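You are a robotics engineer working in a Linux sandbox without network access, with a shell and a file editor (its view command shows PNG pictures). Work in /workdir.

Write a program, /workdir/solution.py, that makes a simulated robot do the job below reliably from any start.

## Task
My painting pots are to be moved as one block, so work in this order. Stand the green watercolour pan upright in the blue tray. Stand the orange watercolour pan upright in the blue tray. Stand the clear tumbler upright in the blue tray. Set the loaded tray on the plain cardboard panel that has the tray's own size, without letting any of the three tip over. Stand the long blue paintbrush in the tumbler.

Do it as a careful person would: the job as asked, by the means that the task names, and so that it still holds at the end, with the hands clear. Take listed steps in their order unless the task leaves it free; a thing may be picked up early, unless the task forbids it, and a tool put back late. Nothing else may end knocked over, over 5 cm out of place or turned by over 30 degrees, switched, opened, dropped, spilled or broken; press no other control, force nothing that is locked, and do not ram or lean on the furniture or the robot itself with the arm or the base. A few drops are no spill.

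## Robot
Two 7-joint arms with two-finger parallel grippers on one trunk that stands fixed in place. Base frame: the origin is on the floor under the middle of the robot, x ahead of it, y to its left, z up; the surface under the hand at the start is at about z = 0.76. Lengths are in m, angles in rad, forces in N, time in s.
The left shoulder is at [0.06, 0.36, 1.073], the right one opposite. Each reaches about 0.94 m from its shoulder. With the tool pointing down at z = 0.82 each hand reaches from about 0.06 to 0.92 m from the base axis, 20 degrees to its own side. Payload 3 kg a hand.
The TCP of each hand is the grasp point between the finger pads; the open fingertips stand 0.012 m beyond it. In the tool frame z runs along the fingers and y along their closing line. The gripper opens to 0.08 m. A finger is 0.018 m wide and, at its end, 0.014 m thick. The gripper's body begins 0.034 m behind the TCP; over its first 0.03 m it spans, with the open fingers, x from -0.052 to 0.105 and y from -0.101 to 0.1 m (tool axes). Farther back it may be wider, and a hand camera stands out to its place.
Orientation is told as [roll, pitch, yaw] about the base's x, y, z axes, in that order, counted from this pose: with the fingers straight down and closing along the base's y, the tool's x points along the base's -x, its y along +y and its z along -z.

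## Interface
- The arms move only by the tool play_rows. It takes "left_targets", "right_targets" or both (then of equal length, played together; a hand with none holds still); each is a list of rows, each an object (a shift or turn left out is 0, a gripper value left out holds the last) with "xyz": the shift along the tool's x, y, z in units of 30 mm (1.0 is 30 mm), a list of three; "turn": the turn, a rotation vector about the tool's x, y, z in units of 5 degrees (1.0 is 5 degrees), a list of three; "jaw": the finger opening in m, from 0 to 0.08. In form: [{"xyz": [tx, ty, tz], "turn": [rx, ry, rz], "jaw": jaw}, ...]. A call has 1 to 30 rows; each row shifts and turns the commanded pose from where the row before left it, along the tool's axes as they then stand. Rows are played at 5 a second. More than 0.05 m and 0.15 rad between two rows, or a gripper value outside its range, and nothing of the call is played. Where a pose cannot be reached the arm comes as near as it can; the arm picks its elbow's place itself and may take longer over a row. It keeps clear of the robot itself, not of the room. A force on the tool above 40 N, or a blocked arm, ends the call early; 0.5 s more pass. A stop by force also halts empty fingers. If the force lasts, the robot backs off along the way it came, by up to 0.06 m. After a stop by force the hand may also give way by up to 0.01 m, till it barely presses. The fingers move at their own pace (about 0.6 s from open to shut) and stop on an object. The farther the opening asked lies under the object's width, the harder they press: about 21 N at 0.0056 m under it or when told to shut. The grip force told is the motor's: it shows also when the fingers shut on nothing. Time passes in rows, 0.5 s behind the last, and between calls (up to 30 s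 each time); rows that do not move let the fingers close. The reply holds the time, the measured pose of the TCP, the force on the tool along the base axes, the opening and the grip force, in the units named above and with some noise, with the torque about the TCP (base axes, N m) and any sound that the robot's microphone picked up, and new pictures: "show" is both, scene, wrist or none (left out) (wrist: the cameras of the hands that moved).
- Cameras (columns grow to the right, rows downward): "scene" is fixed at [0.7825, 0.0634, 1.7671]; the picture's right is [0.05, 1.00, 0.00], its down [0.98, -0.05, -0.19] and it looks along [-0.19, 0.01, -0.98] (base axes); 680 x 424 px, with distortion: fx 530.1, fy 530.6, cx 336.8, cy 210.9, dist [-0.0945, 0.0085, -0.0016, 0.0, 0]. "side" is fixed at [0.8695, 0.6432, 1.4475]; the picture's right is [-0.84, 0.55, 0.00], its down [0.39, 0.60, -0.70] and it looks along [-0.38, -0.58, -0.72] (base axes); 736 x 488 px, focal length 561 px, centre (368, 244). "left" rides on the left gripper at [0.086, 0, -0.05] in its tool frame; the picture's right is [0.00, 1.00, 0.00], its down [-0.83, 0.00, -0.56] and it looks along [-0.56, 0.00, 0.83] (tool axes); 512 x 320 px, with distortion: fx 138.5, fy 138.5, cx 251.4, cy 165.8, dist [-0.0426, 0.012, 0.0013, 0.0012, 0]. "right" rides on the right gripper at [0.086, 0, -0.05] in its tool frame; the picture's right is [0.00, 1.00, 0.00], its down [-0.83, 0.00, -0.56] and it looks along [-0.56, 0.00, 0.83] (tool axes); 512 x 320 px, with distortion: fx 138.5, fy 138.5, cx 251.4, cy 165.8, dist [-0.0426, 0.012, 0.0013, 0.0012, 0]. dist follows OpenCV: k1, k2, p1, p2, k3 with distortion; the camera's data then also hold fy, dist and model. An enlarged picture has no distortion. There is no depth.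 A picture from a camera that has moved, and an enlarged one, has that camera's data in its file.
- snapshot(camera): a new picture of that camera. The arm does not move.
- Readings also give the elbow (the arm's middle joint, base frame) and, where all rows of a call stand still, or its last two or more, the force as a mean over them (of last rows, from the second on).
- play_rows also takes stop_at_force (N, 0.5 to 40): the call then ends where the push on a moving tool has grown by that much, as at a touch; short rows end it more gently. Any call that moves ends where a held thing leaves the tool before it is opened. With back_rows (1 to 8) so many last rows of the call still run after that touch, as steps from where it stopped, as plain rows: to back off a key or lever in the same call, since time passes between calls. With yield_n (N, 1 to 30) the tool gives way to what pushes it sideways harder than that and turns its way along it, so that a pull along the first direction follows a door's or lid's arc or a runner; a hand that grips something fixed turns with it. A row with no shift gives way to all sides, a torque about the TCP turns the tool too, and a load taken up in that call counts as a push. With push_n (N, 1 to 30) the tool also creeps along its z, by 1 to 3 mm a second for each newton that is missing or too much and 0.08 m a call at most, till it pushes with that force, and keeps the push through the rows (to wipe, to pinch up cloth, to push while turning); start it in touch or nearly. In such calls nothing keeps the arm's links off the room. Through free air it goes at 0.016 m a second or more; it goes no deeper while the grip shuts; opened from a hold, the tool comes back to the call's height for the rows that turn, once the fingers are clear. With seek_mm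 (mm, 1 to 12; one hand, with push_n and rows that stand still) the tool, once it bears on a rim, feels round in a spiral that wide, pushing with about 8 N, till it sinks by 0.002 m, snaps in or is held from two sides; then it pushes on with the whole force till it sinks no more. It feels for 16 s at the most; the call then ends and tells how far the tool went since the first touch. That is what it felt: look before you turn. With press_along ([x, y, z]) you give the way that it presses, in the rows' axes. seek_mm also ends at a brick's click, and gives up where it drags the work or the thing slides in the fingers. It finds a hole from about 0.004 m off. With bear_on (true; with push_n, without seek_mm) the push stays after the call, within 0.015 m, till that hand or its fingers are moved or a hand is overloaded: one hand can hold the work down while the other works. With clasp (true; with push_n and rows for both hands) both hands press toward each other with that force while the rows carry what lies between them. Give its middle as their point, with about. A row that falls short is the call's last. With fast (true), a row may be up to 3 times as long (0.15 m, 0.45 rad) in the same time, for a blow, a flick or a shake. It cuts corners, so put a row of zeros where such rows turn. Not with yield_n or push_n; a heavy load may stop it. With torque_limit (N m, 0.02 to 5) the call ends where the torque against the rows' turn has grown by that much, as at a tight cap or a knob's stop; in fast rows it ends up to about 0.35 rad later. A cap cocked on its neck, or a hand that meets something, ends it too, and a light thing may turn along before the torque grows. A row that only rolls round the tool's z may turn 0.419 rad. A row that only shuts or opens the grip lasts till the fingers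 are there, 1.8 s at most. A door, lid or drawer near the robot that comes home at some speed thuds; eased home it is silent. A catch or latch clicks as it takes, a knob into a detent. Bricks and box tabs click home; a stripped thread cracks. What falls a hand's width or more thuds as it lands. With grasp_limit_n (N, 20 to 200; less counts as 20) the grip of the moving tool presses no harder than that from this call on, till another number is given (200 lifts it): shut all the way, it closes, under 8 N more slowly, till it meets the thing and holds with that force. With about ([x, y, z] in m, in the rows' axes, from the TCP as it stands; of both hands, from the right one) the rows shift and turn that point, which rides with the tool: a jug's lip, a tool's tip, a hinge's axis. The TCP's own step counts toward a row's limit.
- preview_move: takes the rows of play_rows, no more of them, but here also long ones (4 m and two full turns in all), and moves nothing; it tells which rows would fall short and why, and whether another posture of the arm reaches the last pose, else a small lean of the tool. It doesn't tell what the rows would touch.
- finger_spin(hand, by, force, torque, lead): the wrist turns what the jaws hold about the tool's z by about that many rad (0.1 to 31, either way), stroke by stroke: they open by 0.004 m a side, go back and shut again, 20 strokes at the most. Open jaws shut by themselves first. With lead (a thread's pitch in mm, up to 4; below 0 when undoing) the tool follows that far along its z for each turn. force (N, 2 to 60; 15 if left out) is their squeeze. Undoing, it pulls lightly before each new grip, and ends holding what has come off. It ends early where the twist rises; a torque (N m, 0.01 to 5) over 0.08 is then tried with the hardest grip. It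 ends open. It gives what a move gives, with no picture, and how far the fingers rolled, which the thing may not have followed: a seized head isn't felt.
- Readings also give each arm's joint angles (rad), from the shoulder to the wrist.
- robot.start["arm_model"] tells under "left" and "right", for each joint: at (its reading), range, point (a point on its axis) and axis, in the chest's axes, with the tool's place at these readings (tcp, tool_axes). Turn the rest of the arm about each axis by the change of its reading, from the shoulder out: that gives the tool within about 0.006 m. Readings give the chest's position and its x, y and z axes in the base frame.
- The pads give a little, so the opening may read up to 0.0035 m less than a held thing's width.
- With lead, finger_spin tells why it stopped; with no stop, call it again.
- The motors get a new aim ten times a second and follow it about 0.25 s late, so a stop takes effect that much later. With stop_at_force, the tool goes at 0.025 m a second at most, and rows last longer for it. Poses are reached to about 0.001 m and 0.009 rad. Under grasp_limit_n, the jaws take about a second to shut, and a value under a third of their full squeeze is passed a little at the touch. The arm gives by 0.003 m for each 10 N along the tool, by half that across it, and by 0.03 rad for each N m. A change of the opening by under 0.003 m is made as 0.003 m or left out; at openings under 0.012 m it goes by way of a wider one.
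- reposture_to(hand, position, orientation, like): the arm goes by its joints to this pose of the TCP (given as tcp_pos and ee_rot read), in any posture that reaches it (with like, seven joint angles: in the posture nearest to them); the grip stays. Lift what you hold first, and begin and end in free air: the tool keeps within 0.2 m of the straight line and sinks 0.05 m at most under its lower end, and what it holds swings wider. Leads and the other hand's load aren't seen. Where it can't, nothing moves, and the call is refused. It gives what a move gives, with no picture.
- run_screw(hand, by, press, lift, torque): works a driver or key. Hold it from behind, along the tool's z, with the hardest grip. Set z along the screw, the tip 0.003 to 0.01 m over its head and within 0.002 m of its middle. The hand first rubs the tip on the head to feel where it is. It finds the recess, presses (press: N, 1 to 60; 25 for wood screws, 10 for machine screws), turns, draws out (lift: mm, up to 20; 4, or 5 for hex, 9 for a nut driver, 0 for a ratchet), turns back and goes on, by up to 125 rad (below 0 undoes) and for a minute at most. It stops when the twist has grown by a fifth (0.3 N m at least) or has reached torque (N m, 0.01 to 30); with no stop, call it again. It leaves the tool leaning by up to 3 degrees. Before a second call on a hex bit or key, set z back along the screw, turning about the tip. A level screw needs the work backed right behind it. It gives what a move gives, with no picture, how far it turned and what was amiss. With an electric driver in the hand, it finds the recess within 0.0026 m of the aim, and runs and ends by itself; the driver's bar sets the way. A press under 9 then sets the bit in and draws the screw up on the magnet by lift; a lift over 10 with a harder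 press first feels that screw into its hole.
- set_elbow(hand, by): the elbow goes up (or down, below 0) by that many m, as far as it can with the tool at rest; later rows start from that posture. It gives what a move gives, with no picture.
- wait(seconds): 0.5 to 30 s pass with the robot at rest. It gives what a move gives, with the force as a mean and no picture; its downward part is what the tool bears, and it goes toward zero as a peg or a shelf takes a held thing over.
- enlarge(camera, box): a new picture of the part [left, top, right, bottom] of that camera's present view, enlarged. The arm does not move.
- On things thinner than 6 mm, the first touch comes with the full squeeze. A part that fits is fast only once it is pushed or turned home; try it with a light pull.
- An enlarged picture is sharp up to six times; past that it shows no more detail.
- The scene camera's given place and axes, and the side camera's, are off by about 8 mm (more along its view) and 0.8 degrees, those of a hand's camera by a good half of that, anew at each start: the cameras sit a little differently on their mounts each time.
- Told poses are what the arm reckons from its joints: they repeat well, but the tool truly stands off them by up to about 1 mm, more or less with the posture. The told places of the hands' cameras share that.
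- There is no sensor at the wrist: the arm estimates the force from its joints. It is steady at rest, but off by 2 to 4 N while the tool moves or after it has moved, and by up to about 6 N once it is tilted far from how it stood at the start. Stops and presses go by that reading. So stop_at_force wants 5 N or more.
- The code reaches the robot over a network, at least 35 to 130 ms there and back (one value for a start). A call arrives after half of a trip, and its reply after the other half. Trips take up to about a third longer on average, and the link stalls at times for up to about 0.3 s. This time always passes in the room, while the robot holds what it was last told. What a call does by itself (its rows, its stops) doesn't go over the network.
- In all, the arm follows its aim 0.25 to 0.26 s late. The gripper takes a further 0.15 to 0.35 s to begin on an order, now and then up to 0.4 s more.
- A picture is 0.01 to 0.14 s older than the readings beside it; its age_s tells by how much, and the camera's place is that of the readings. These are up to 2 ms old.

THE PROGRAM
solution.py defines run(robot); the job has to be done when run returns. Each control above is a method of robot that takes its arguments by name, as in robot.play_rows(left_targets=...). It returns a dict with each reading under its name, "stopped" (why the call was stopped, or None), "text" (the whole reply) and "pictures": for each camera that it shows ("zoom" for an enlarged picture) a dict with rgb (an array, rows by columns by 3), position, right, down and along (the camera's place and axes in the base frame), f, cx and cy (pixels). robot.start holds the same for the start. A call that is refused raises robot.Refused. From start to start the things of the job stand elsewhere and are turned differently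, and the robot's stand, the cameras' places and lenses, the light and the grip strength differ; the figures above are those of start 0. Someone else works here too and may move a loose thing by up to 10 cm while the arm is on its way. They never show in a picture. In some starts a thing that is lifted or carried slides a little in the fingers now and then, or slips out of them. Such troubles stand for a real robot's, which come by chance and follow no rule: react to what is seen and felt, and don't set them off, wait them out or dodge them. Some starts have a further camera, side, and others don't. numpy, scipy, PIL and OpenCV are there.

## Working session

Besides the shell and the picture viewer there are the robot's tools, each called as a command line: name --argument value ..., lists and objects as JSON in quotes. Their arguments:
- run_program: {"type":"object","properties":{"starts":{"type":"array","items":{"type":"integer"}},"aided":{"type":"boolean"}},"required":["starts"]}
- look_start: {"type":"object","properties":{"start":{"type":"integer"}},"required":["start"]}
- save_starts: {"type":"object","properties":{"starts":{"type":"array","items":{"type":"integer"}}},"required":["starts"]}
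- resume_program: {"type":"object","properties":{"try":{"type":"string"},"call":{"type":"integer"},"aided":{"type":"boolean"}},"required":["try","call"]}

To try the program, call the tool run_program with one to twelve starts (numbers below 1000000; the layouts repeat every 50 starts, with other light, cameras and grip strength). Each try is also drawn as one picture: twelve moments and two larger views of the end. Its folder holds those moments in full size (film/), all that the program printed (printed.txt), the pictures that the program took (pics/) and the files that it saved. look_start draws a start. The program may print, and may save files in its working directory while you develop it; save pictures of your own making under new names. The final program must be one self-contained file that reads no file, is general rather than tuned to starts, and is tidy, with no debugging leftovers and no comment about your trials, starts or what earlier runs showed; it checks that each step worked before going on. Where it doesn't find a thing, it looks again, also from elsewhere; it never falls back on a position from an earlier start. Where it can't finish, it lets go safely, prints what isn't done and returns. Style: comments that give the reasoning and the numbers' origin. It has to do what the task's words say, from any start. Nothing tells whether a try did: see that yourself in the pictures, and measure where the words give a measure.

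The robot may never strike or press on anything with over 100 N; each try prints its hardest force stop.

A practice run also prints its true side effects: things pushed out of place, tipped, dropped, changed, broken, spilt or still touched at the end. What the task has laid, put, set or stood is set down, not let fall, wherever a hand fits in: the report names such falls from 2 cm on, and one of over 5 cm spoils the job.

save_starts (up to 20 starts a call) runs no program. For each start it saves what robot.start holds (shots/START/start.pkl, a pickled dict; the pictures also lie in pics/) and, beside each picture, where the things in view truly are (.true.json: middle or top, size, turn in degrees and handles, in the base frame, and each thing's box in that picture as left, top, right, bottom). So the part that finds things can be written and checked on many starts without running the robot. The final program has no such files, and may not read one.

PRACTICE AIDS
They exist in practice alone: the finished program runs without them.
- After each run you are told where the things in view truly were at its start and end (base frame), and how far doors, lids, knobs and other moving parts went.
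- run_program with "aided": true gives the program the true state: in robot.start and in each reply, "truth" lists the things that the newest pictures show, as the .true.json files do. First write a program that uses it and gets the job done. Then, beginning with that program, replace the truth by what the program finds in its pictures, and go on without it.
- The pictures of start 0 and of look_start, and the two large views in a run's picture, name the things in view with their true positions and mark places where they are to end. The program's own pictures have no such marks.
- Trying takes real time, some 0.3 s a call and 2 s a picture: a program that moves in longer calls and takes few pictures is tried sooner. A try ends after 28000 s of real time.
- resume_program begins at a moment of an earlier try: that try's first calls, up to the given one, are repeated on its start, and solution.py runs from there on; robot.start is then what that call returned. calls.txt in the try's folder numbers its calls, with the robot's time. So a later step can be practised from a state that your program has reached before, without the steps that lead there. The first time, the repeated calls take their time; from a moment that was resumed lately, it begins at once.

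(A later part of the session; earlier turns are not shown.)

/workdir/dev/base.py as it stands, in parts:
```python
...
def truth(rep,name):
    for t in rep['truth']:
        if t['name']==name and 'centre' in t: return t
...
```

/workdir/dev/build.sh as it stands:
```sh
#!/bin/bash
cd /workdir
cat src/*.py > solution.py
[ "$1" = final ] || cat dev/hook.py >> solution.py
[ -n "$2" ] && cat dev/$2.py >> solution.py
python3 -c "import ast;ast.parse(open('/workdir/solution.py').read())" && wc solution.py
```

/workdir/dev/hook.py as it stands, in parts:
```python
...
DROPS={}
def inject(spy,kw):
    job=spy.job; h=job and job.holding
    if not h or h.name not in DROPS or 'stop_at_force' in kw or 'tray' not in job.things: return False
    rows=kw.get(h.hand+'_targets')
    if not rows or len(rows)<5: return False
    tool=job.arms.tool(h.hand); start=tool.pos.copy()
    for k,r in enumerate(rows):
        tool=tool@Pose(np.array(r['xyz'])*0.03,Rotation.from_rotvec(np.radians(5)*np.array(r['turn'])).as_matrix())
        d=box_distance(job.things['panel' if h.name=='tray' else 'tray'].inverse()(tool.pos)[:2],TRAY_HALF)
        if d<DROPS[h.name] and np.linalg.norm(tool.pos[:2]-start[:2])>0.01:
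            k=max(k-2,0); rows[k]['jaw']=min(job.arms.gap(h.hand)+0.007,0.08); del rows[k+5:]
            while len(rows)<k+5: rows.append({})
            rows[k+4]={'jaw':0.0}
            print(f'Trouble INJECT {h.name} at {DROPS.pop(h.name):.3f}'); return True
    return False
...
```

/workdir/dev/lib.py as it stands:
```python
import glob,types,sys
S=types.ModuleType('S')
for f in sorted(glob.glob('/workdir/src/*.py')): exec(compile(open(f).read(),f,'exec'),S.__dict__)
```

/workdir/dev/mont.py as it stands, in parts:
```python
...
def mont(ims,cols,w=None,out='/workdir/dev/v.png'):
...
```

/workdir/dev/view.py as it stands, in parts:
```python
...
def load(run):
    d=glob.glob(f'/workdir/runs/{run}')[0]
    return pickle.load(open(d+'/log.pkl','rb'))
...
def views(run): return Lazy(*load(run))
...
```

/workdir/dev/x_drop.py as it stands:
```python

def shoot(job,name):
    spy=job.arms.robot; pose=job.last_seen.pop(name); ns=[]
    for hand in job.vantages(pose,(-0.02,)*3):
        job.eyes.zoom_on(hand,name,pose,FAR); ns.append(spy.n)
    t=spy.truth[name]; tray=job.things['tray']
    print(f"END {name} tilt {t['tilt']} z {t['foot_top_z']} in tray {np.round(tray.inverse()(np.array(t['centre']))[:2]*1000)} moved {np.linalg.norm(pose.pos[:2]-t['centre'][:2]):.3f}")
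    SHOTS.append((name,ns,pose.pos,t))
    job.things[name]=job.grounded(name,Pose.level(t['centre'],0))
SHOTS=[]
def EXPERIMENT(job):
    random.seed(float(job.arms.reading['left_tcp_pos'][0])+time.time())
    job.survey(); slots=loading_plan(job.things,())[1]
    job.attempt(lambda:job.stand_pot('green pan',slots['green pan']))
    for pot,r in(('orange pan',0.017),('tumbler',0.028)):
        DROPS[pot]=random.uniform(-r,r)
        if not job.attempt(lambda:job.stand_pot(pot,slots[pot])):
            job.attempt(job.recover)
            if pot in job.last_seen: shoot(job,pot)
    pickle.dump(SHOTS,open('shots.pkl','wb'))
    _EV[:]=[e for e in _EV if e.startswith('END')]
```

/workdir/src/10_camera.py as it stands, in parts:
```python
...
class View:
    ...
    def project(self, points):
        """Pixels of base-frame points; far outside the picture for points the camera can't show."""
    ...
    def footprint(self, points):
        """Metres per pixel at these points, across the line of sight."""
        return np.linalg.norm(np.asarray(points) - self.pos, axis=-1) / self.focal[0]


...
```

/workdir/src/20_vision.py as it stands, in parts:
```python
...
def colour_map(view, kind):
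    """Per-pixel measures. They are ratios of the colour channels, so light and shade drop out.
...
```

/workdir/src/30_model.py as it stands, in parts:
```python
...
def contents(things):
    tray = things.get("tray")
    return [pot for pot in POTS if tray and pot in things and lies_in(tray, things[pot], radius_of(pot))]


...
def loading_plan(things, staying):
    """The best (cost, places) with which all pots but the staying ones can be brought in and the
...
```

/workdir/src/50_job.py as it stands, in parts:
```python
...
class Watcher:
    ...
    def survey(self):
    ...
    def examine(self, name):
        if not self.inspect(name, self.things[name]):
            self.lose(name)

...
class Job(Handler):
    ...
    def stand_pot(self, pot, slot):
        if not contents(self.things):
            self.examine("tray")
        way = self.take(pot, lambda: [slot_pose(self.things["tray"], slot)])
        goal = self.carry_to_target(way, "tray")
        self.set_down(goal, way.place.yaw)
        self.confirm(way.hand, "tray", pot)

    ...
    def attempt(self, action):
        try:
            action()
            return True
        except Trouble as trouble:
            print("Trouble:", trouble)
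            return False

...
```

```bash
cd /workdir; cat > dev/t20.py <<'E'
import sys; sys.path.insert(0,'/workdir/dev')
from view import *
ims=[]
for run,ks in(('015_start54',(89,92,94)),('015_start59',(87,89,92))):
    V=views(run); row=[[],[]]
    for k in ks:
        v,e=V[k]; c=np.array(e[3]['tumbler']['centre']); u=v.project(c[None])[0]; r=int(0.085/v.footprint(c))
        def crop(im): return cv2.resize(cv2.getRectSubPix(np.ascontiguousarray(im),(2*r,2*r),tuple(map(float,u))),(256,256),interpolation=cv2.INTER_CUBIC)
        b=crop(S.colour_map(v,'blueness')); b=np.clip((b-np.median(b))*300+90,0,255).astype(np.uint8)
        ims+=[np.clip(crop(v.rgb[...,::-1]),0,255).astype(np.uint8),np.dstack([b]*3)]
mont(ims,6,256)
E
python3 dev/t20.py
```

```text
(no output)
```

View /workdir/dev/v.png

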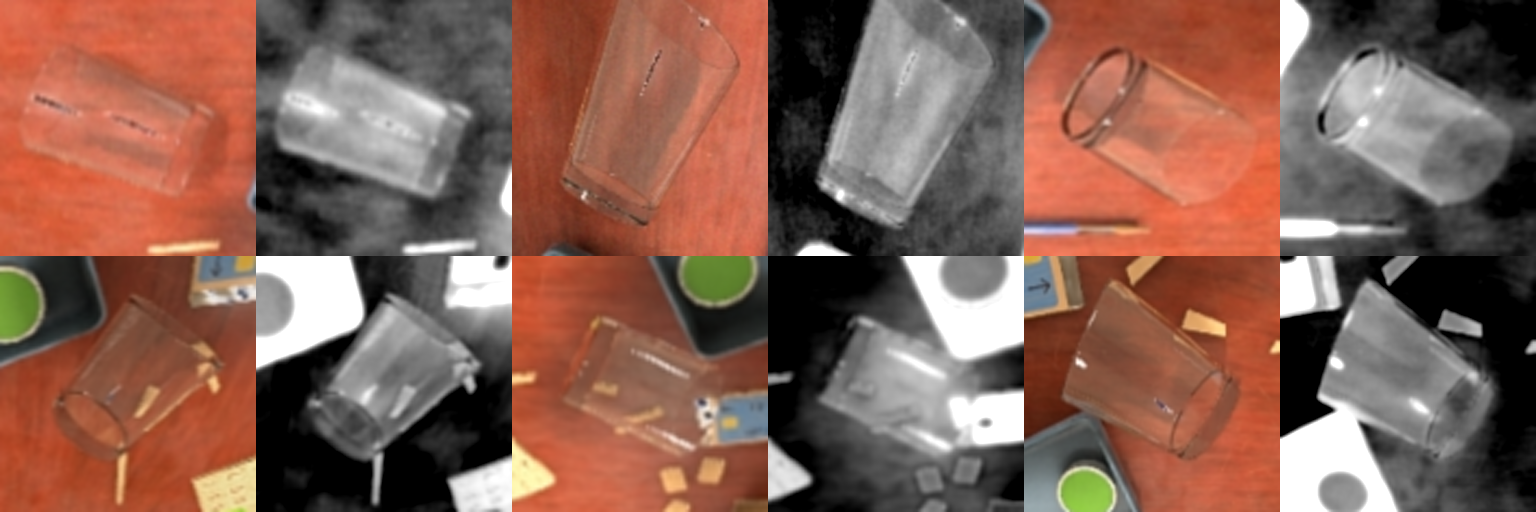

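```bash
cd /workdir; sed -i 's/k=max(k-2,0); rows/k=max(k-1,0); rows/' dev/hook.py; python3 - <<'E'
s=open('/workdir/dev/x_drop.py').read()
s=s[:s.index('def EXPERIMENT')]+'''def EXPERIMENT(job):
    random.seed(float(job.arms.reading['left_tcp_pos'][0])+time.time())
    job.survey(); slots=loading_plan(job.things,())[1]
    for pot,r in(('green pan',0.016),('orange pan',0.016),('tumbler',0.025)):
      for _ in range(2):
        DROPS[pot]=random.uniform(-r,r*0.6)
        if job.attempt(lambda:job.stand_pot(pot,slots[pot])): break
        job.attempt(job.recover)
        if pot not in job.last_seen: break
        shoot(job,pot); job.attempt(lambda:job.examine('tray'))
        if job.arms.robot.truth[pot]['tilt']>5 or pot in contents(job.things): break
    pickle.dump(SHOTS,open('shots.pkl','wb'))
    _EV[:]=[]
'''
open('/workdir/dev/x_drop.py','w').write(s)
E
dev/build.sh dev x_drop
```

```text
 1893 11436 95843 solution.py
```

run_program --starts '[66,67,68,69,71,72,73,74,75,76]' --aided true

```text
start 66: the program ran to its end; ended at 199 s after 89 calls; force stops 0; side effects: green paint tipped; orange paint tipped; water glass tipped; tumbler was let fall 3 cm into its place; picture: runs/016_start66/film.png
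truly, at the start (base frame, m): green watercolour pan middle [0.564, 0.292, 0.769], turned 175.0 degrees; parts tray top [0.698, 0.066, 0.764], turned 109.0 degrees; orange watercolour pan middle [0.666, 0.189, 0.769], turned 96.0 degrees; tumbler middle [0.573, -0.17, 0.802], turned 51.0 degrees; parts tray middle [0.698, 0.066, 0.775], turned 109.0 degrees; cardboard panel top [0.615, -0.436, 0.763], turned 82.0 degrees; art brush middle [0.583, 0.007, 0.765], turned 84.0 degrees; water glass top [0.573, -0.17, 0.772], turned 51.0 degrees; cardboard panel middle [0.615, -0.436, 0.761], turned 82.0 degrees; cardboard strip middle [0.805, 0.34, 0.761], turned -2.0 degrees; cardboard cash card middle [0.8, 0.235, 0.761], turned -95.0 degrees; card banknote middle [0.805, 0.455, 0.76], turned -86.0 degrees; cardboard cash card middle [0.815, 0.125, 0.761], turned -82.0 degrees; cardboard trimming middle [0.778, -0.07, 0.761], turned -82.0 degrees; short craft stick middle [0.855, -0.265, 0.761], turned 0.0 degrees; card banknote middle [0.875, 0.46, 0.76], turned -93.0 degrees
truly, at the end (base frame, m): green watercolour pan middle [0.687, 0.118, 0.785], turned -163.0 degrees; parts tray top [0.718, 0.071, 0.764], turned 112.0 degrees; orange watercolour pan middle [0.661, 0.197, 0.769], turned -39.0 degrees; tumbler middle [0.724, 0.076, 0.806], turned 47.0 degrees; parts tray middle [0.718, 0.071, 0.775], turned 112.0 degrees; cardboard panel top [0.615, -0.436, 0.763], turned 82.0 degrees; art brush middle [0.583, 0.007, 0.765], turned 84.0 degrees; water glass top [0.698, 0.066, 0.793], turned 47.0 degrees; cardboard trimming middle [0.789, 0.005, 0.761], turned -120.0 degrees; cardboard trimming middle [0.778, -0.07, 0.761], turned -82.0 degrees; cardboard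 trimming middle [0.82, 0.035, 0.761], turned -55.0 degrees; cardboard cash card middle [0.815, 0.125, 0.761], turned -82.0 degrees; blank cardboard key middle [0.882, 0.098, 0.761], turned -98.0 degrees; blank cardboard key middle [0.895, 0.065, 0.761], turned -78.0 degrees; cardboard keypad middle [0.889, -0.09, 0.761], turned -61.0 degrees; cardboard cash card middle [0.8, 0.235, 0.761], turned -95.0 degrees
truly, parts that move: front note roller turns from 0 (shut) to 360 (open) degrees: 0 at the start, 0 to 0 on the way, 0 at the end; springy stick end turns from 0 (shut) to 12 (open) degrees: -0 at the start, -0 to -0 on the way, -0 at the end
END calls 89 pics 38 clock 198.8 cpu 31

start 67: the program ran to its end; ended at 283 s after 127 calls; force stops 0; side effects: green paint tipped; water glass tipped; green watercolour pan was let fall 4 cm into its place; tumbler was let fall 4 cm into its place; picture: runs/016_start67/film.png
truly, at the start (base frame, m): green watercolour pan middle [0.714, 0.358, 0.769], turned 169.0 degrees; parts tray top [0.648, 0.1, 0.764], turned 91.0 degrees; orange watercolour pan middle [0.58, 0.28, 0.769], turned -90.0 degrees; tumbler middle [0.662, -0.18, 0.802], turned 37.0 degrees; parts tray middle [0.648, 0.1, 0.775], turned 91.0 degrees; cardboard panel top [0.581, -0.321, 0.763], turned -173.0 degrees; art brush middle [0.529, 0.0, 0.765], turned -114.0 degrees; water glass top [0.662, -0.18, 0.772], turned 37.0 degrees; cardboard panel middle [0.581, -0.321, 0.761], turned -173.0 degrees; cardboard cash card middle [0.8, 0.285, 0.761], turned -95.0 degrees; cardboard cash card middle [0.815, 0.175, 0.761], turned -82.0 degrees; cardboard strip middle [0.805, 0.39, 0.761], turned -2.0 degrees; cardboard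 trimming middle [0.785, 0.055, 0.761], turned -102.0 degrees; cardboard trimming middle [0.778, -0.02, 0.761], turned -82.0 degrees; glue rod middle [0.827, -0.295, 0.763], turned -92.0 degrees; short craft stick middle [0.855, -0.215, 0.761], turned 0.0 degrees
truly, at the end (base frame, m): green watercolour pan middle [0.657, 0.226, 0.769], turned -143.0 degrees; parts tray top [0.647, 0.081, 0.764], turned 91.0 degrees; orange watercolour pan middle [0.611, 0.2, 0.769], turned -98.0 degrees; tumbler middle [0.641, 0.083, 0.794], turned 3.0 degrees; parts tray middle [0.647, 0.081, 0.775], turned 91.0 degrees; cardboard panel top [0.581, -0.321, 0.763], turned -173.0 degrees; art brush middle [0.529, 0.0, 0.765], turned -114.0 degrees; water glass top [0.641, 0.052, 0.793], turned 3.0 degrees; cardboard trimming middle [0.785, 0.055, 0.761], turned -102.0 degrees; cardboard trimming middle [0.778, -0.02, 0.761], turned -82.0 degrees; cardboard trimming middle [0.82, 0.085, 0.761], turned -55.0 degrees; cardboard cash card middle [0.815, 0.175, 0.761], turned -82.0 degrees; cardboard keypad middle [0.889, -0.04, 0.761], turned -61.0 degrees; blank cardboard key middle [0.882, 0.148, 0.761], turned -98.0 degrees; blank cardboard key middle [0.895, 0.115, 0.761], turned -78.0 degrees; confirm key middle [0.89, -0.071, 0.761], turned -61.0 degrees
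truly, parts that move: springy stick end turns from 0 (shut) to 12 (open) degrees: -0 at the start, -0 to -0 on the way, -0 at the end; front note roller turns from 0 (shut) to 360 (open) degrees: 0 at the start, 0 to 0 on the way, 0 at the end; note flap turns from 0 (shut) to 140 (open) degrees: -0 at the start, -0 to -0 on the way, -0 at the end
END calls 127 pics 52 clock 282.5 cpu 28

start 68: the program ran to its end; ended at 210 s after 99 calls; force stops 0; side effects: green paint tipped; water glass tipped; orange watercolour pan was let fall 4 cm into its place; tumbler was let fall 4 cm into its place; picture: runs/016_start68/film.png
truly, at the start (base frame, m): green watercolour pan middle [0.666, 0.284, 0.769], turned -94.0 degrees; parts tray top [0.653, 0.052, 0.764], turned -76.0 degrees; orange watercolour pan middle [0.58, 0.252, 0.769], turned -6.0 degrees; tumbler middle [0.66, -0.095, 0.802], turned -32.0 degrees; parts tray middle [0.653, 0.052, 0.775], turned -76.0 degrees; cardboard panel top [0.613, -0.429, 0.763], turned -60.0 degrees; art brush middle [0.536, 0.004, 0.765], turned 107.0 degrees; water glass top [0.66, -0.095, 0.772], turned -32.0 degrees; cardboard cash card middle [0.8, 0.235, 0.761], turned -95.0 degrees; cardboard strip middle [0.805, 0.34, 0.761], turned -2.0 degrees; cardboard cash card middle [0.815, 0.125, 0.761], turned -82.0 degrees; card banknote middle [0.805, 0.455, 0.76], turned -86.0 degrees; cardboard trimming middle [0.82, 0.035, 0.761], turned -55.0 degrees; cardboard trimming middle [0.785, 0.005, 0.761], turned -102.0 degrees; blank cardboard key middle [0.882, 0.098, 0.761], turned -98.0 degrees; front note roller middle [0.944, 0.305, 0.792], turned to 0.0 degrees (shut 0.0, open 360.0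)
truly, at the end (base frame, m): green watercolour pan middle [0.67, 0.173, 0.782], turned 52.0 degrees; parts tray top [0.637, 0.058, 0.764], turned -80.0 degrees; orange watercolour pan middle [0.62, 0.156, 0.769], turned -7.0 degrees; tumbler middle [0.65, 0.081, 0.794], turned 13.0 degrees; parts tray middle [0.637, 0.058, 0.775], turned -80.0 degrees; cardboard panel top [0.613, -0.429, 0.763], turned -60.0 degrees; art brush middle [0.536, 0.004, 0.765], turned 107.0 degrees; water glass top [0.657, 0.051, 0.793], turned 13.0 degrees; cardboard trimming middle [0.785, 0.005, 0.761], turned -102.0 degrees; cardboard cash card middle [0.815, 0.125, 0.761], turned -82.0 degrees; cardboard trimming middle [0.82, 0.035, 0.761], turned -55.0 degrees; cardboard trimming middle [0.778, -0.07, 0.761], turned -82.0 degrees; cardboard cash card middle [0.8, 0.235, 0.761], turned -95.0 degrees; blank cardboard key middle [0.882, 0.098, 0.761], turned -98.0 degrees; blank cardboard key middle [0.895, 0.065, 0.761], turned -78.0 degrees; cardboard strip middle [0.805, 0.34, 0.761], turned -2.0 degrees
truly, parts that move: front note roller turns from 0 (shut) to 360 (open) degrees: 0 at the start, 0 to 0 on the way, 0 at the end; springy stick end turns from 0 (shut) to 12 (open) degrees: -0 at the start, -0 to -0 on the way, -0 at the end
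END calls 99 pics 43 clock 210.2 cpu 26

start 69: the program ran to its end; ended at 196 s after 96 calls; force stops 0; side effects: green paint tipped; orange paint tipped; water glass tipped; tumbler was let fall 4 cm into its place; picture: runs/016_start69/film.png
truly, at the start (base frame, m): green watercolour pan middle [0.72, 0.256, 0.769], turned 81.0 degrees; parts tray top [0.68, 0.133, 0.764], turned -86.0 degrees; orange watercolour pan middle [0.629, 0.272, 0.769], turned -88.0 degrees; tumbler middle [0.65, -0.179, 0.802], turned 57.0 degrees; parts tray middle [0.68, 0.133, 0.775], turned -86.0 degrees; cardboard panel top [0.623, -0.424, 0.763], turned 163.0 degrees; art brush middle [0.536, -0.103, 0.765], turned 105.0 degrees; water glass top [0.65, -0.179, 0.772], turned 57.0 degrees; cardboard panel middle [0.623, -0.424, 0.761], turned 163.0 degrees; short craft stick middle [0.855, -0.265, 0.761], turned 0.0 degrees; glue rod middle [0.827, -0.345, 0.763], turned -92.0 degrees; glue rod middle [0.829, -0.37, 0.763], turned -89.0 degrees; short bamboo peg middle [0.85, -0.295, 0.762], turned -8.0 degrees; cardboard trimming middle [0.778, -0.07, 0.761], turned -82.0 degrees; springy stick end middle [0.869, -0.265, 0.761], turned to -0.0 degrees (shut 0.0, open 12.0); sanding block middle [0.795, -0.52, 0.775], turned -88.0 degrees
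truly, at the end (base frame, m): green watercolour pan middle [0.727, 0.222, 0.781], turned 156.0 degrees; parts tray top [0.682, 0.13, 0.764], turned -83.0 degrees; orange watercolour pan middle [0.637, 0.213, 0.782], turned -169.0 degrees; tumbler middle [0.695, -0.034, 0.791], turned 10.0 degrees; parts tray middle [0.682, 0.13, 0.775], turned -83.0 degrees; cardboard panel top [0.623, -0.424, 0.763], turned 163.0 degrees; art brush middle [0.536, -0.103, 0.765], turned 105.0 degrees; water glass top [0.69, -0.004, 0.789], turned 10.0 degrees; cardboard cash card middle [0.815, 0.125, 0.761], turned -82.0 degrees; cardboard trimming middle [0.785, 0.005, 0.761], turned -102.0 degrees; cardboard trimming middle [0.82, 0.035, 0.761], turned -55.0 degrees; cardboard cash card middle [0.8, 0.235, 0.761], turned -95.0 degrees; cardboard trimming middle [0.778, -0.07, 0.761], turned -82.0 degrees; blank cardboard key middle [0.882, 0.098, 0.761], turned -98.0 degrees; blank cardboard key middle [0.895, 0.065, 0.761], turned -78.0 degrees; cardboard strip middle [0.805, 0.34, 0.761], turned -2.0 degrees
truly, parts that move: springy stick end turns from 0 (shut) to 12 (open) degrees: -0 at the start, -0 to -0 on the way, -0 at the end; front note roller turns from 0 (shut) to 360 (open) degrees: 0 at the start, 0 to 0 on the way, 0 at the end; confirm push button slides from 0 (shut) to 2 (open) mm: -0 at the start, -0 to -0 on the way, -0 at the end; note flap turns from 0 (shut) to 140 (open) degrees: -0 at the start, -0 to -0 on the way, -0 at the end
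END calls 96 pics 42 clock 195.4 cpu 40

start 71: the program ran to its end; ended at 234 s after 110 calls; force stops 0; side effects: green paint tipped; water glass tipped; picture: runs/016_start71/film.png
truly, at the start (base frame, m): green watercolour pan middle [0.691, 0.3, 0.769], turned -96.0 degrees; parts tray top [0.74, 0.073, 0.764], turned 173.0 degrees; orange watercolour pan middle [0.623, 0.172, 0.769], turned 179.0 degrees; tumbler middle [0.716, -0.146, 0.802], turned -62.0 degrees; parts tray middle [0.74, 0.073, 0.775], turned 173.0 degrees; cardboard panel top [0.691, -0.422, 0.763], turned -162.0 degrees; art brush middle [0.599, -0.084, 0.765], turned 98.0 degrees; water glass top [0.716, -0.146, 0.772], turned -62.0 degrees; cardboard panel middle [0.691, -0.422, 0.761], turned -162.0 degrees; cardboard cash card middle [0.85, 0.235, 0.761], turned -95.0 degrees; cardboard trimming middle [0.828, -0.07, 0.761], turned -82.0 degrees; cardboard cash card middle [0.865, 0.125, 0.761], turned -82.0 degrees; short craft stick middle [0.905, -0.265, 0.761], turned 0.0 degrees; glue rod middle [0.877, -0.345, 0.763], turned -92.0 degrees; cardboard strip middle [0.855, 0.34, 0.761], turned -2.0 degrees; glue rod middle [0.879, -0.37, 0.763], turned -89.0 degrees
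truly, at the end (base frame, m): green watercolour pan middle [0.731, 0.172, 0.769], turned 114.0 degrees; parts tray top [0.741, 0.074, 0.764], turned 174.0 degrees; orange watercolour pan middle [0.669, 0.096, 0.799], turned 171.0 degrees; tumbler middle [0.775, 0.075, 0.806], turned -43.0 degrees; parts tray middle [0.741, 0.074, 0.775], turned 174.0 degrees; cardboard panel top [0.691, -0.422, 0.763], turned -162.0 degrees; art brush middle [0.599, -0.084, 0.765], turned 98.0 degrees; water glass top [0.769, 0.048, 0.793], turned -43.0 degrees; cardboard trimming middle [0.835, 0.005, 0.761], turned -102.0 degrees; cardboard trimming middle [0.87, 0.035, 0.761], turned -55.0 degrees; cardboard trimming middle [0.828, -0.07, 0.761], turned -82.0 degrees; cardboard cash card middle [0.865, 0.125, 0.761], turned -82.0 degrees; blank cardboard key middle [0.932, 0.098, 0.761], turned -98.0 degrees; blank cardboard key middle [0.945, 0.065, 0.761], turned -78.0 degrees; cardboard cash card middle [0.85, 0.235, 0.761], turned -95.0 degrees; cardboard keypad middle [0.939, -0.09, 0.761], turned -61.0 degrees
truly, parts that move: springy stick end turns from 0 (shut) to 12 (open) degrees: -0 at the start, -0 to -0 on the way, -0 at the end; confirm push button slides from 0 (shut) to 2 (open) mm: -0 at the start, -0 to -0 on the way, -0 at the end; front note roller turns from 0 (shut) to 360 (open) degrees: 0 at the start, 0 to 0 on the way, 0 at the end
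END calls 110 pics 49 clock 233.5 cpu 42

start 72: the program ran to its end; ended at 205 s after 89 calls; force stops 0; side effects: green paint tipped; water glass tipped; tumbler was let fall 2 cm into its place; picture: runs/016_start72/film.png
truly, at the start (base frame, m): green watercolour pan middle [0.594, 0.229, 0.769], turned -90.0 degrees; parts tray top [0.603, 0.004, 0.764], turned -7.0 degrees; orange watercolour pan middle [0.66, 0.348, 0.769], turned 177.0 degrees; tumbler middle [0.57, -0.115, 0.802], turned 24.0 degrees; parts tray middle [0.603, 0.004, 0.775], turned -7.0 degrees; cardboard panel top [0.518, -0.324, 0.763], turned 34.0 degrees; art brush middle [0.466, 0.153, 0.765], turned -88.0 degrees; water glass top [0.57, -0.115, 0.772], turned 24.0 degrees; cardboard panel middle [0.518, -0.324, 0.761], turned 34.0 degrees; cardboard cash card middle [0.75, 0.285, 0.761], turned -95.0 degrees; cardboard cash card middle [0.765, 0.175, 0.761], turned -82.0 degrees; cardboard strip middle [0.755, 0.39, 0.761], turned -2.0 degrees; glue rod middle [0.777, -0.295, 0.763], turned -92.0 degrees; glue rod middle [0.779, -0.32, 0.763], turned -89.0 degrees; short craft stick middle [0.805, -0.215, 0.761], turned 0.0 degrees; short bamboo peg middle [0.8, -0.245, 0.762], turned -8.0 degrees
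truly, at the end (base frame, m): green watercolour pan middle [0.639, 0.027, 0.785], turned -173.0 degrees; parts tray top [0.602, 0.003, 0.764], turned -5.0 degrees; orange watercolour pan middle [0.66, 0.348, 0.769], turned 177.0 degrees; tumbler middle [0.575, 0.004, 0.805], turned 16.0 degrees; parts tray middle [0.602, 0.003, 0.775], turned -5.0 degrees; cardboard panel top [0.518, -0.324, 0.763], turned 34.0 degrees; art brush middle [0.466, 0.153, 0.765], turned -88.0 degrees; water glass top [0.568, -0.023, 0.793], turned 16.0 degrees; cardboard trimming middle [0.728, -0.02, 0.761], turned -82.0 degrees; cardboard trimming middle [0.735, 0.055, 0.761], turned -102.0 degrees; cardboard trimming middle [0.77, 0.085, 0.761], turned -55.0 degrees; cardboard cash card middle [0.765, 0.175, 0.761], turned -82.0 degrees; cardboard keypad middle [0.839, -0.04, 0.761], turned -61.0 degrees; confirm key middle [0.84, -0.071, 0.761], turned -61.0 degrees; blank cardboard key middle [0.845, 0.115, 0.761], turned -78.0 degrees; blank cardboard key middle [0.832, 0.148, 0.761], turned -98.0 degrees
truly, parts that move: confirm push button slides from 0 (shut) to 2 (open) mm: -0 at the start, -0 to -0 on the way, -0 at the end; springy stick end turns from 0 (shut) to 12 (open) degrees: -0 at the start, -0 to -0 on the way, -0 at the end
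END calls 89 pics 36 clock 204.9 cpu 37

start 73: the program ran to its end; ended at 305 s after 136 calls; force stops 0; side effects: green paint tipped; orange paint tipped; picture: runs/016_start73/film.png
truly, at the start (base frame, m): green watercolour pan middle [0.592, 0.476, 0.769], turned 2.0 degrees; parts tray top [0.594, -0.032, 0.764], turned 81.0 degrees; orange watercolour pan middle [0.581, 0.281, 0.769], turned -6.0 degrees; tumbler middle [0.649, -0.293, 0.802], turned 72.0 degrees; parts tray middle [0.594, -0.032, 0.775], turned 81.0 degrees; cardboard panel top [0.487, -0.376, 0.763], turned -92.0 degrees; art brush middle [0.488, -0.128, 0.765], turned -85.0 degrees; water glass top [0.649, -0.293, 0.772], turned 72.0 degrees; cardboard cash card middle [0.765, 0.175, 0.761], turned -82.0 degrees; cardboard cash card middle [0.75, 0.285, 0.761], turned -95.0 degrees; cardboard trimming middle [0.735, 0.055, 0.761], turned -102.0 degrees; cardboard trimming middle [0.77, 0.085, 0.761], turned -55.0 degrees; cardboard panel middle [0.487, -0.376, 0.761], turned -92.0 degrees; blank cardboard key middle [0.832, 0.148, 0.761], turned -98.0 degrees; cardboard strip middle [0.755, 0.39, 0.761], turned -2.0 degrees; blank cardboard key middle [0.845, 0.115, 0.761], turned -78.0 degrees
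truly, at the end (base frame, m): green watercolour pan middle [0.596, -0.004, 0.773], turned -24.0 degrees; parts tray top [0.594, -0.036, 0.764], turned 83.0 degrees; orange watercolour pan middle [0.598, 0.107, 0.769], turned 30.0 degrees; tumbler middle [0.626, -0.106, 0.832], turned 76.0 degrees; parts tray middle [0.594, -0.036, 0.775], turned 83.0 degrees; cardboard panel top [0.487, -0.376, 0.763], turned -92.0 degrees; art brush middle [0.488, -0.128, 0.765], turned -85.0 degrees; water glass top [0.626, -0.106, 0.802], turned 76.0 degrees; cardboard trimming middle [0.728, -0.02, 0.761], turned -82.0 degrees; cardboard trimming middle [0.735, 0.055, 0.761], turned -102.0 degrees; short craft stick middle [0.805, -0.215, 0.761], turned 0.0 degrees; cardboard trimming middle [0.77, 0.085, 0.761], turned -55.0 degrees; confirm key middle [0.84, -0.071, 0.761], turned -61.0 degrees; cardboard keypad middle [0.839, -0.04, 0.761], turned -61.0 degrees; springy stick end middle [0.819, -0.215, 0.761], turned to -0.0 degrees (shut 0.0, open 12.0); short bamboo peg middle [0.8, -0.245, 0.762], turned -8.0 degrees
truly, parts that move: confirm push button slides from 0 (shut) to 2 (open) mm: -0 at the start, -0 to -0 on the way, -0 at the end; springy stick end turns from 0 (shut) to 12 (open) degrees: -0 at the start, -0 to -0 on the way, -0 at the end; front note roller turns from 0 (shut) to 360 (open) degrees: 0 at the start, 0 to 0 on the way, 0 at the end
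END calls 136 pics 51 clock 304.5 cpu 29

start 74: the program ran to its end; ended at 246 s after 150 calls; force stops 0; side effects: green paint tipped; water glass tipped; picture: runs/016_start74/film.png
truly, at the start (base frame, m): green watercolour pan middle [0.596, 0.371, 0.769], turned -7.0 degrees; parts tray top [0.704, 0.094, 0.764], turned -56.0 degrees; orange watercolour pan middle [0.66, 0.259, 0.769], turned -179.0 degrees; tumbler middle [0.695, -0.125, 0.802], turned -151.0 degrees; parts tray middle [0.704, 0.094, 0.775], turned -56.0 degrees; cardboard panel top [0.658, -0.318, 0.763], turned 122.0 degrees; art brush middle [0.59, 0.009, 0.765], turned 88.0 degrees; water glass top [0.695, -0.125, 0.772], turned -151.0 degrees; cardboard panel middle [0.658, -0.318, 0.761], turned 122.0 degrees; cardboard cash card middle [0.85, 0.285, 0.761], turned -95.0 degrees; cardboard cash card middle [0.865, 0.175, 0.761], turned -82.0 degrees; cardboard strip middle [0.855, 0.39, 0.761], turned -2.0 degrees; cardboard trimming middle [0.828, -0.02, 0.761], turned -82.0 degrees; short craft stick middle [0.905, -0.215, 0.761], turned 0.0 degrees; glue rod middle [0.877, -0.295, 0.763], turned -92.0 degrees; cardboard trimming middle [0.835, 0.055, 0.761], turned -102.0 degrees
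truly, at the end (base frame, m): green watercolour pan middle [0.666, 0.126, 0.785], turned 26.0 degrees; parts tray top [0.704, 0.094, 0.764], turned -54.0 degrees; orange watercolour pan middle [0.704, 0.167, 0.799], turned 168.0 degrees; tumbler middle [0.711, 0.109, 0.808], turned -85.0 degrees; parts tray middle [0.704, 0.094, 0.775], turned -54.0 degrees; cardboard panel top [0.658, -0.318, 0.763], turned 122.0 degrees; art brush middle [0.59, 0.009, 0.765], turned 88.0 degrees; water glass top [0.689, 0.093, 0.793], turned -85.0 degrees; cardboard trimming middle [0.835, 0.055, 0.761], turned -102.0 degrees; cardboard trimming middle [0.828, -0.02, 0.761], turned -82.0 degrees; cardboard trimming middle [0.87, 0.085, 0.761], turned -55.0 degrees; cardboard cash card middle [0.865, 0.175, 0.761], turned -82.0 degrees; cardboard cash card middle [0.85, 0.285, 0.761], turned -95.0 degrees; blank cardboard key middle [0.932, 0.148, 0.761], turned -98.0 degrees; blank cardboard key middle [0.945, 0.115, 0.761], turned -78.0 degrees; cardboard keypad middle [0.939, -0.04, 0.761], turned -61.0 degrees
truly, parts that move: springy stick end turns from 0 (shut) to 12 (open) degrees: -0 at the start, -0 to -0 on the way, -0 at the end; front note roller turns from 0 (shut) to 360 (open) degrees: 0 at the start, 0 to 0 on the way, 0 at the end
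END calls 150 pics 68 clock 246.2 cpu 31

start 75: the program ran to its end; ended at 284 s after 140 calls; force stops 0; side effects: green paint tipped; orange paint tipped; water glass tipped; orange watercolour pan was let fall 2 cm into its place; picture: runs/016_start75/film.png
truly, at the start (base frame, m): green watercolour pan middle [0.658, 0.236, 0.769], turned -171.0 degrees; parts tray top [0.677, 0.058, 0.764], turned -173.0 degrees; orange watercolour pan middle [0.58, 0.28, 0.769], turned -90.0 degrees; tumbler middle [0.692, -0.119, 0.802], turned 117.0 degrees; parts tray middle [0.677, 0.058, 0.775], turned -173.0 degrees; cardboard panel top [0.632, -0.424, 0.763], turned 179.0 degrees; art brush middle [0.513, -0.07, 0.765], turned -78.0 degrees; water glass top [0.692, -0.119, 0.772], turned 117.0 degrees; cardboard panel middle [0.632, -0.424, 0.761], turned 179.0 degrees; glue rod middle [0.827, -0.295, 0.763], turned -92.0 degrees; glue rod middle [0.829, -0.32, 0.763], turned -89.0 degrees; cardboard cash card middle [0.815, 0.175, 0.761], turned -82.0 degrees; cardboard trimming middle [0.785, 0.055, 0.761], turned -102.0 degrees; sanding block middle [0.795, -0.47, 0.775], turned -88.0 degrees; cardboard cash card middle [0.8, 0.285, 0.761], turned -95.0 degrees; short craft stick middle [0.855, -0.215, 0.761], turned 0.0 degrees
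truly, at the end (base frame, m): green watercolour pan middle [0.65, 0.168, 0.769], turned 156.0 degrees; parts tray top [0.678, 0.083, 0.764], turned -157.0 degrees; orange watercolour pan middle [0.637, 0.133, 0.781], turned -158.0 degrees; tumbler middle [0.818, -0.024, 0.79], turned -49.0 degrees; parts tray middle [0.678, 0.083, 0.775], turned -157.0 degrees; cardboard panel top [0.632, -0.424, 0.763], turned 179.0 degrees; art brush middle [0.513, -0.07, 0.765], turned -78.0 degrees; water glass top [0.796, -0.044, 0.789], turned -49.0 degrees; cardboard trimming middle [0.787, 0.058, 0.761], turned -101.0 degrees; cardboard trimming middle [0.778, -0.02, 0.761], turned -82.0 degrees; cardboard trimming middle [0.82, 0.085, 0.761], turned -55.0 degrees; cardboard cash card middle [0.815, 0.175, 0.761], turned -82.0 degrees; blank cardboard key middle [0.882, 0.148, 0.761], turned -98.0 degrees; blank cardboard key middle [0.895, 0.115, 0.761], turned -78.0 degrees; cardboard keypad middle [0.889, -0.04, 0.761], turned -61.0 degrees; cardboard cash card middle [0.8, 0.285, 0.761], turned -95.0 degrees
truly, parts that move: springy stick end turns from 0 (shut) to 12 (open) degrees: -0 at the start, -0 to -0 on the way, -0 at the end; confirm push button slides from 0 (shut) to 2 (open) mm: -0 at the start, -0 to -0 on the way, -0 at the end
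END calls 140 pics 60 clock 283.9 cpu 27

start 76: the program ran to its end; ended at 365 s after 160 calls; force stops 0; side effects: orange paint tipped; tumbler was let fall 4 cm into its place; picture: runs/016_start76/film.png
truly, at the start (base frame, m): green watercolour pan middle [0.64, 0.406, 0.769], turned -98.0 degrees; parts tray top [0.61, 0.076, 0.764], turned 4.0 degrees; orange watercolour pan middle [0.559, 0.198, 0.769], turned 89.0 degrees; tumbler middle [0.588, -0.083, 0.802], turned 153.0 degrees; parts tray middle [0.61, 0.076, 0.775], turned 4.0 degrees; cardboard panel top [0.619, -0.43, 0.763], turned -66.0 degrees; art brush middle [0.476, 0.029, 0.765], turned -109.0 degrees; water glass top [0.588, -0.083, 0.772], turned 153.0 degrees; glue rod middle [0.777, -0.295, 0.763], turned -92.0 degrees; short craft stick middle [0.805, -0.215, 0.761], turned 0.0 degrees; cardboard panel middle [0.619, -0.43, 0.761], turned -66.0 degrees; glue rod middle [0.779, -0.32, 0.763], turned -89.0 degrees; short bamboo peg middle [0.8, -0.245, 0.762], turned -8.0 degrees; springy stick end middle [0.819, -0.215, 0.761], turned to -0.0 degrees (shut 0.0, open 12.0); cardboard cash card middle [0.75, 0.285, 0.761], turned -95.0 degrees; cardboard trimming middle [0.728, -0.02, 0.761], turned -82.0 degrees
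truly, at the end (base frame, m): green watercolour pan middle [0.651, 0.14, 0.769], turned -101.0 degrees; parts tray top [0.611, 0.059, 0.764], turned 4.0 degrees; orange watercolour pan middle [0.606, 0.131, 0.782], turned 29.0 degrees; tumbler middle [0.579, -0.027, 0.802], turned 155.0 degrees; parts tray middle [0.611, 0.059, 0.775], turned 4.0 degrees; cardboard panel top [0.619, -0.43, 0.763], turned -66.0 degrees; art brush middle [0.476, 0.029, 0.765], turned -109.0 degrees; water glass top [0.579, -0.027, 0.772], turned 155.0 degrees; cardboard trimming middle [0.735, 0.055, 0.761], turned -102.0 degrees; cardboard trimming middle [0.728, -0.02, 0.761], turned -82.0 degrees; cardboard trimming middle [0.77, 0.085, 0.761], turned -55.0 degrees; cardboard cash card middle [0.765, 0.175, 0.761], turned -82.0 degrees; blank cardboard key middle [0.845, 0.115, 0.761], turned -78.0 degrees; blank cardboard key middle [0.832, 0.148, 0.761], turned -98.0 degrees; cardboard keypad middle [0.839, -0.04, 0.761], turned -61.0 degrees; confirm key middle [0.84, -0.071, 0.761], turned -61.0 degrees
truly, parts that move: springy stick end turns from 0 (shut) to 12 (open) degrees: -0 at the start, -0 to -0 on the way, -0 at the end; front note roller turns from 0 (shut) to 360 (open) degrees: 0 at the start, 0 to 0 on the way, 0 at the end; confirm push button slides from 0 (shut) to 2 (open) mm: -0 at the start, -0 to -0 on the way, -0 at the end; note flap turns from 0 (shut) to 140 (open) degrees: -0 at the start, -0 to -0 on the way, -0 at the end
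END calls 160 pics 62 clock 364.6 cpu 31
```

```bash
cd /workdir; grep -H -E "^END [got]|Traceback" runs/016*/dev.txt | sed -e 's/runs.016_start//' -e 's/.dev.txt:END//' -e 's/ moved.*//' | sort -k2,2 -s
```

```text
66 green pan tilt 87 z [0.755, 0.815] in tray [57. -4.]
67 green pan tilt 0 z [0.76, 0.778] in tray [ 92. -11.]
67 green pan tilt 180 z [0.76, 0.778] in tray [140.  -7.]
68 green pan tilt 87 z [0.752, 0.811] in tray [104. -29.]
69 green pan tilt 87 z [0.757, 0.806] in tray [ 84. -51.]
71 green pan tilt 180 z [0.76, 0.778] in tray [ 22. -97.]
72 green pan tilt 87 z [0.755, 0.815] in tray [-33. -27.]
73 green pan tilt 180 z [0.764, 0.782] in tray [30.  2.]
74 green pan tilt 0 z [0.79, 0.808] in tray [73. -7.]
74 green pan tilt 0 z [0.79, 0.808] in tray [73. -7.]
75 green pan tilt 0 z [0.76, 0.778] in tray [ 3. 73.]
75 green pan tilt 180 z [0.76, 0.778] in tray [-12. 109.]
76 green pan tilt 55 z [0.755, 0.81] in tray [46. 64.]
66 orange pan tilt 180 z [0.76, 0.778] in tray [136. -10.]
67 orange pan tilt 50 z [0.757, 0.807] in tray [92. 23.]
68 orange pan tilt 0 z [0.76, 0.778] in tray [106.   6.]
69 orange pan tilt 58 z [0.752, 0.813] in tray [70. 36.]
71 orange pan tilt 0 z [0.79, 0.808] in tray [ 74. -14.]
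71 orange pan tilt 0 z [0.79, 0.808] in tray [ 75. -14.]
73 orange pan tilt 0 z [0.76, 0.778] in tray [105.  33.]
73 orange pan tilt 180 z [0.76, 0.778] in tray [143.  14.]
74 orange pan tilt 0 z [0.76, 0.778] in tray [102. -56.]
74 orange pan tilt 0 z [0.79, 0.808] in tray [ 58. -45.]
75 orange pan tilt 87 z [0.752, 0.811] in tray [-27.  72.]
76 orange pan tilt 0 z [0.76, 0.778] in tray [-13.  91.]
76 orange pan tilt 87 z [0.757, 0.806] in tray [ 1. 76.]
66 tumbler tilt 65 z [0.754, 0.859] in tray [  2. -29.]
67 tumbler tilt 87 z [0.747, 0.842] in tray [2. 6.]
68 tumbler tilt 88 z [0.751, 0.838] in tray [30. -5.]
69 tumbler tilt 87 z [0.745, 0.836] in tray [-145.    0.]
71 tumbler tilt 66 z [0.748, 0.864] in tray [-34.  -7.]
72 tumbler tilt 68 z [0.747, 0.862] in tray [29.  4.]
73 tumbler tilt 0 z [0.79, 0.875] in tray [-64. -41.]
73 tumbler tilt 0 z [0.79, 0.875] in tray [-66. -40.]
74 tumbler tilt 62 z [0.748, 0.868] in tray [  8. -14.]
75 tumbler tilt 88 z [0.746, 0.834] in tray [128. -99.]
76 tumbler tilt 0 z [0.76, 0.845] in tray [-39. -88.]
76 tumbler tilt 0 z [0.76, 0.845] in tray [-40. -79.]
```

```bash
cd /workdir; cat > dev/t20.py <<'E'
import sys; sys.path.insert(0,'/workdir/dev')
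from view import *
ims=[]
for run,name in [a.split(':') for a in sys.argv[1:]]:
    V=views(run); sh=[s for s in pickle.load(open(f'/workdir/runs/{run}/shots.pkl','rb')) if s[0].startswith(name)][-1]
    for k in sh[1]:
        v,e=V[k]; c=np.array(sh[3]['centre']); u=v.project(c[None])[0]; r=int((0.08 if name=='t' else 0.05)/v.footprint(c))
        im=cv2.resize(cv2.getRectSubPix(np.ascontiguousarray(v.rgb[...,::-1]),(2*r,2*r),tuple(map(float,u))),(256,256),interpolation=cv2.INTER_CUBIC)
        ims.append(np.clip(im,0,255).astype(np.uint8))
mont(ims,6,256)
E
python3 dev/t20.py 016_start66:t 016_start67:t 016_start71:t 016_start74:t 016_start66:g 016_start73:g 016_start67:o 016_start76:g
```

```text
(no output)
```

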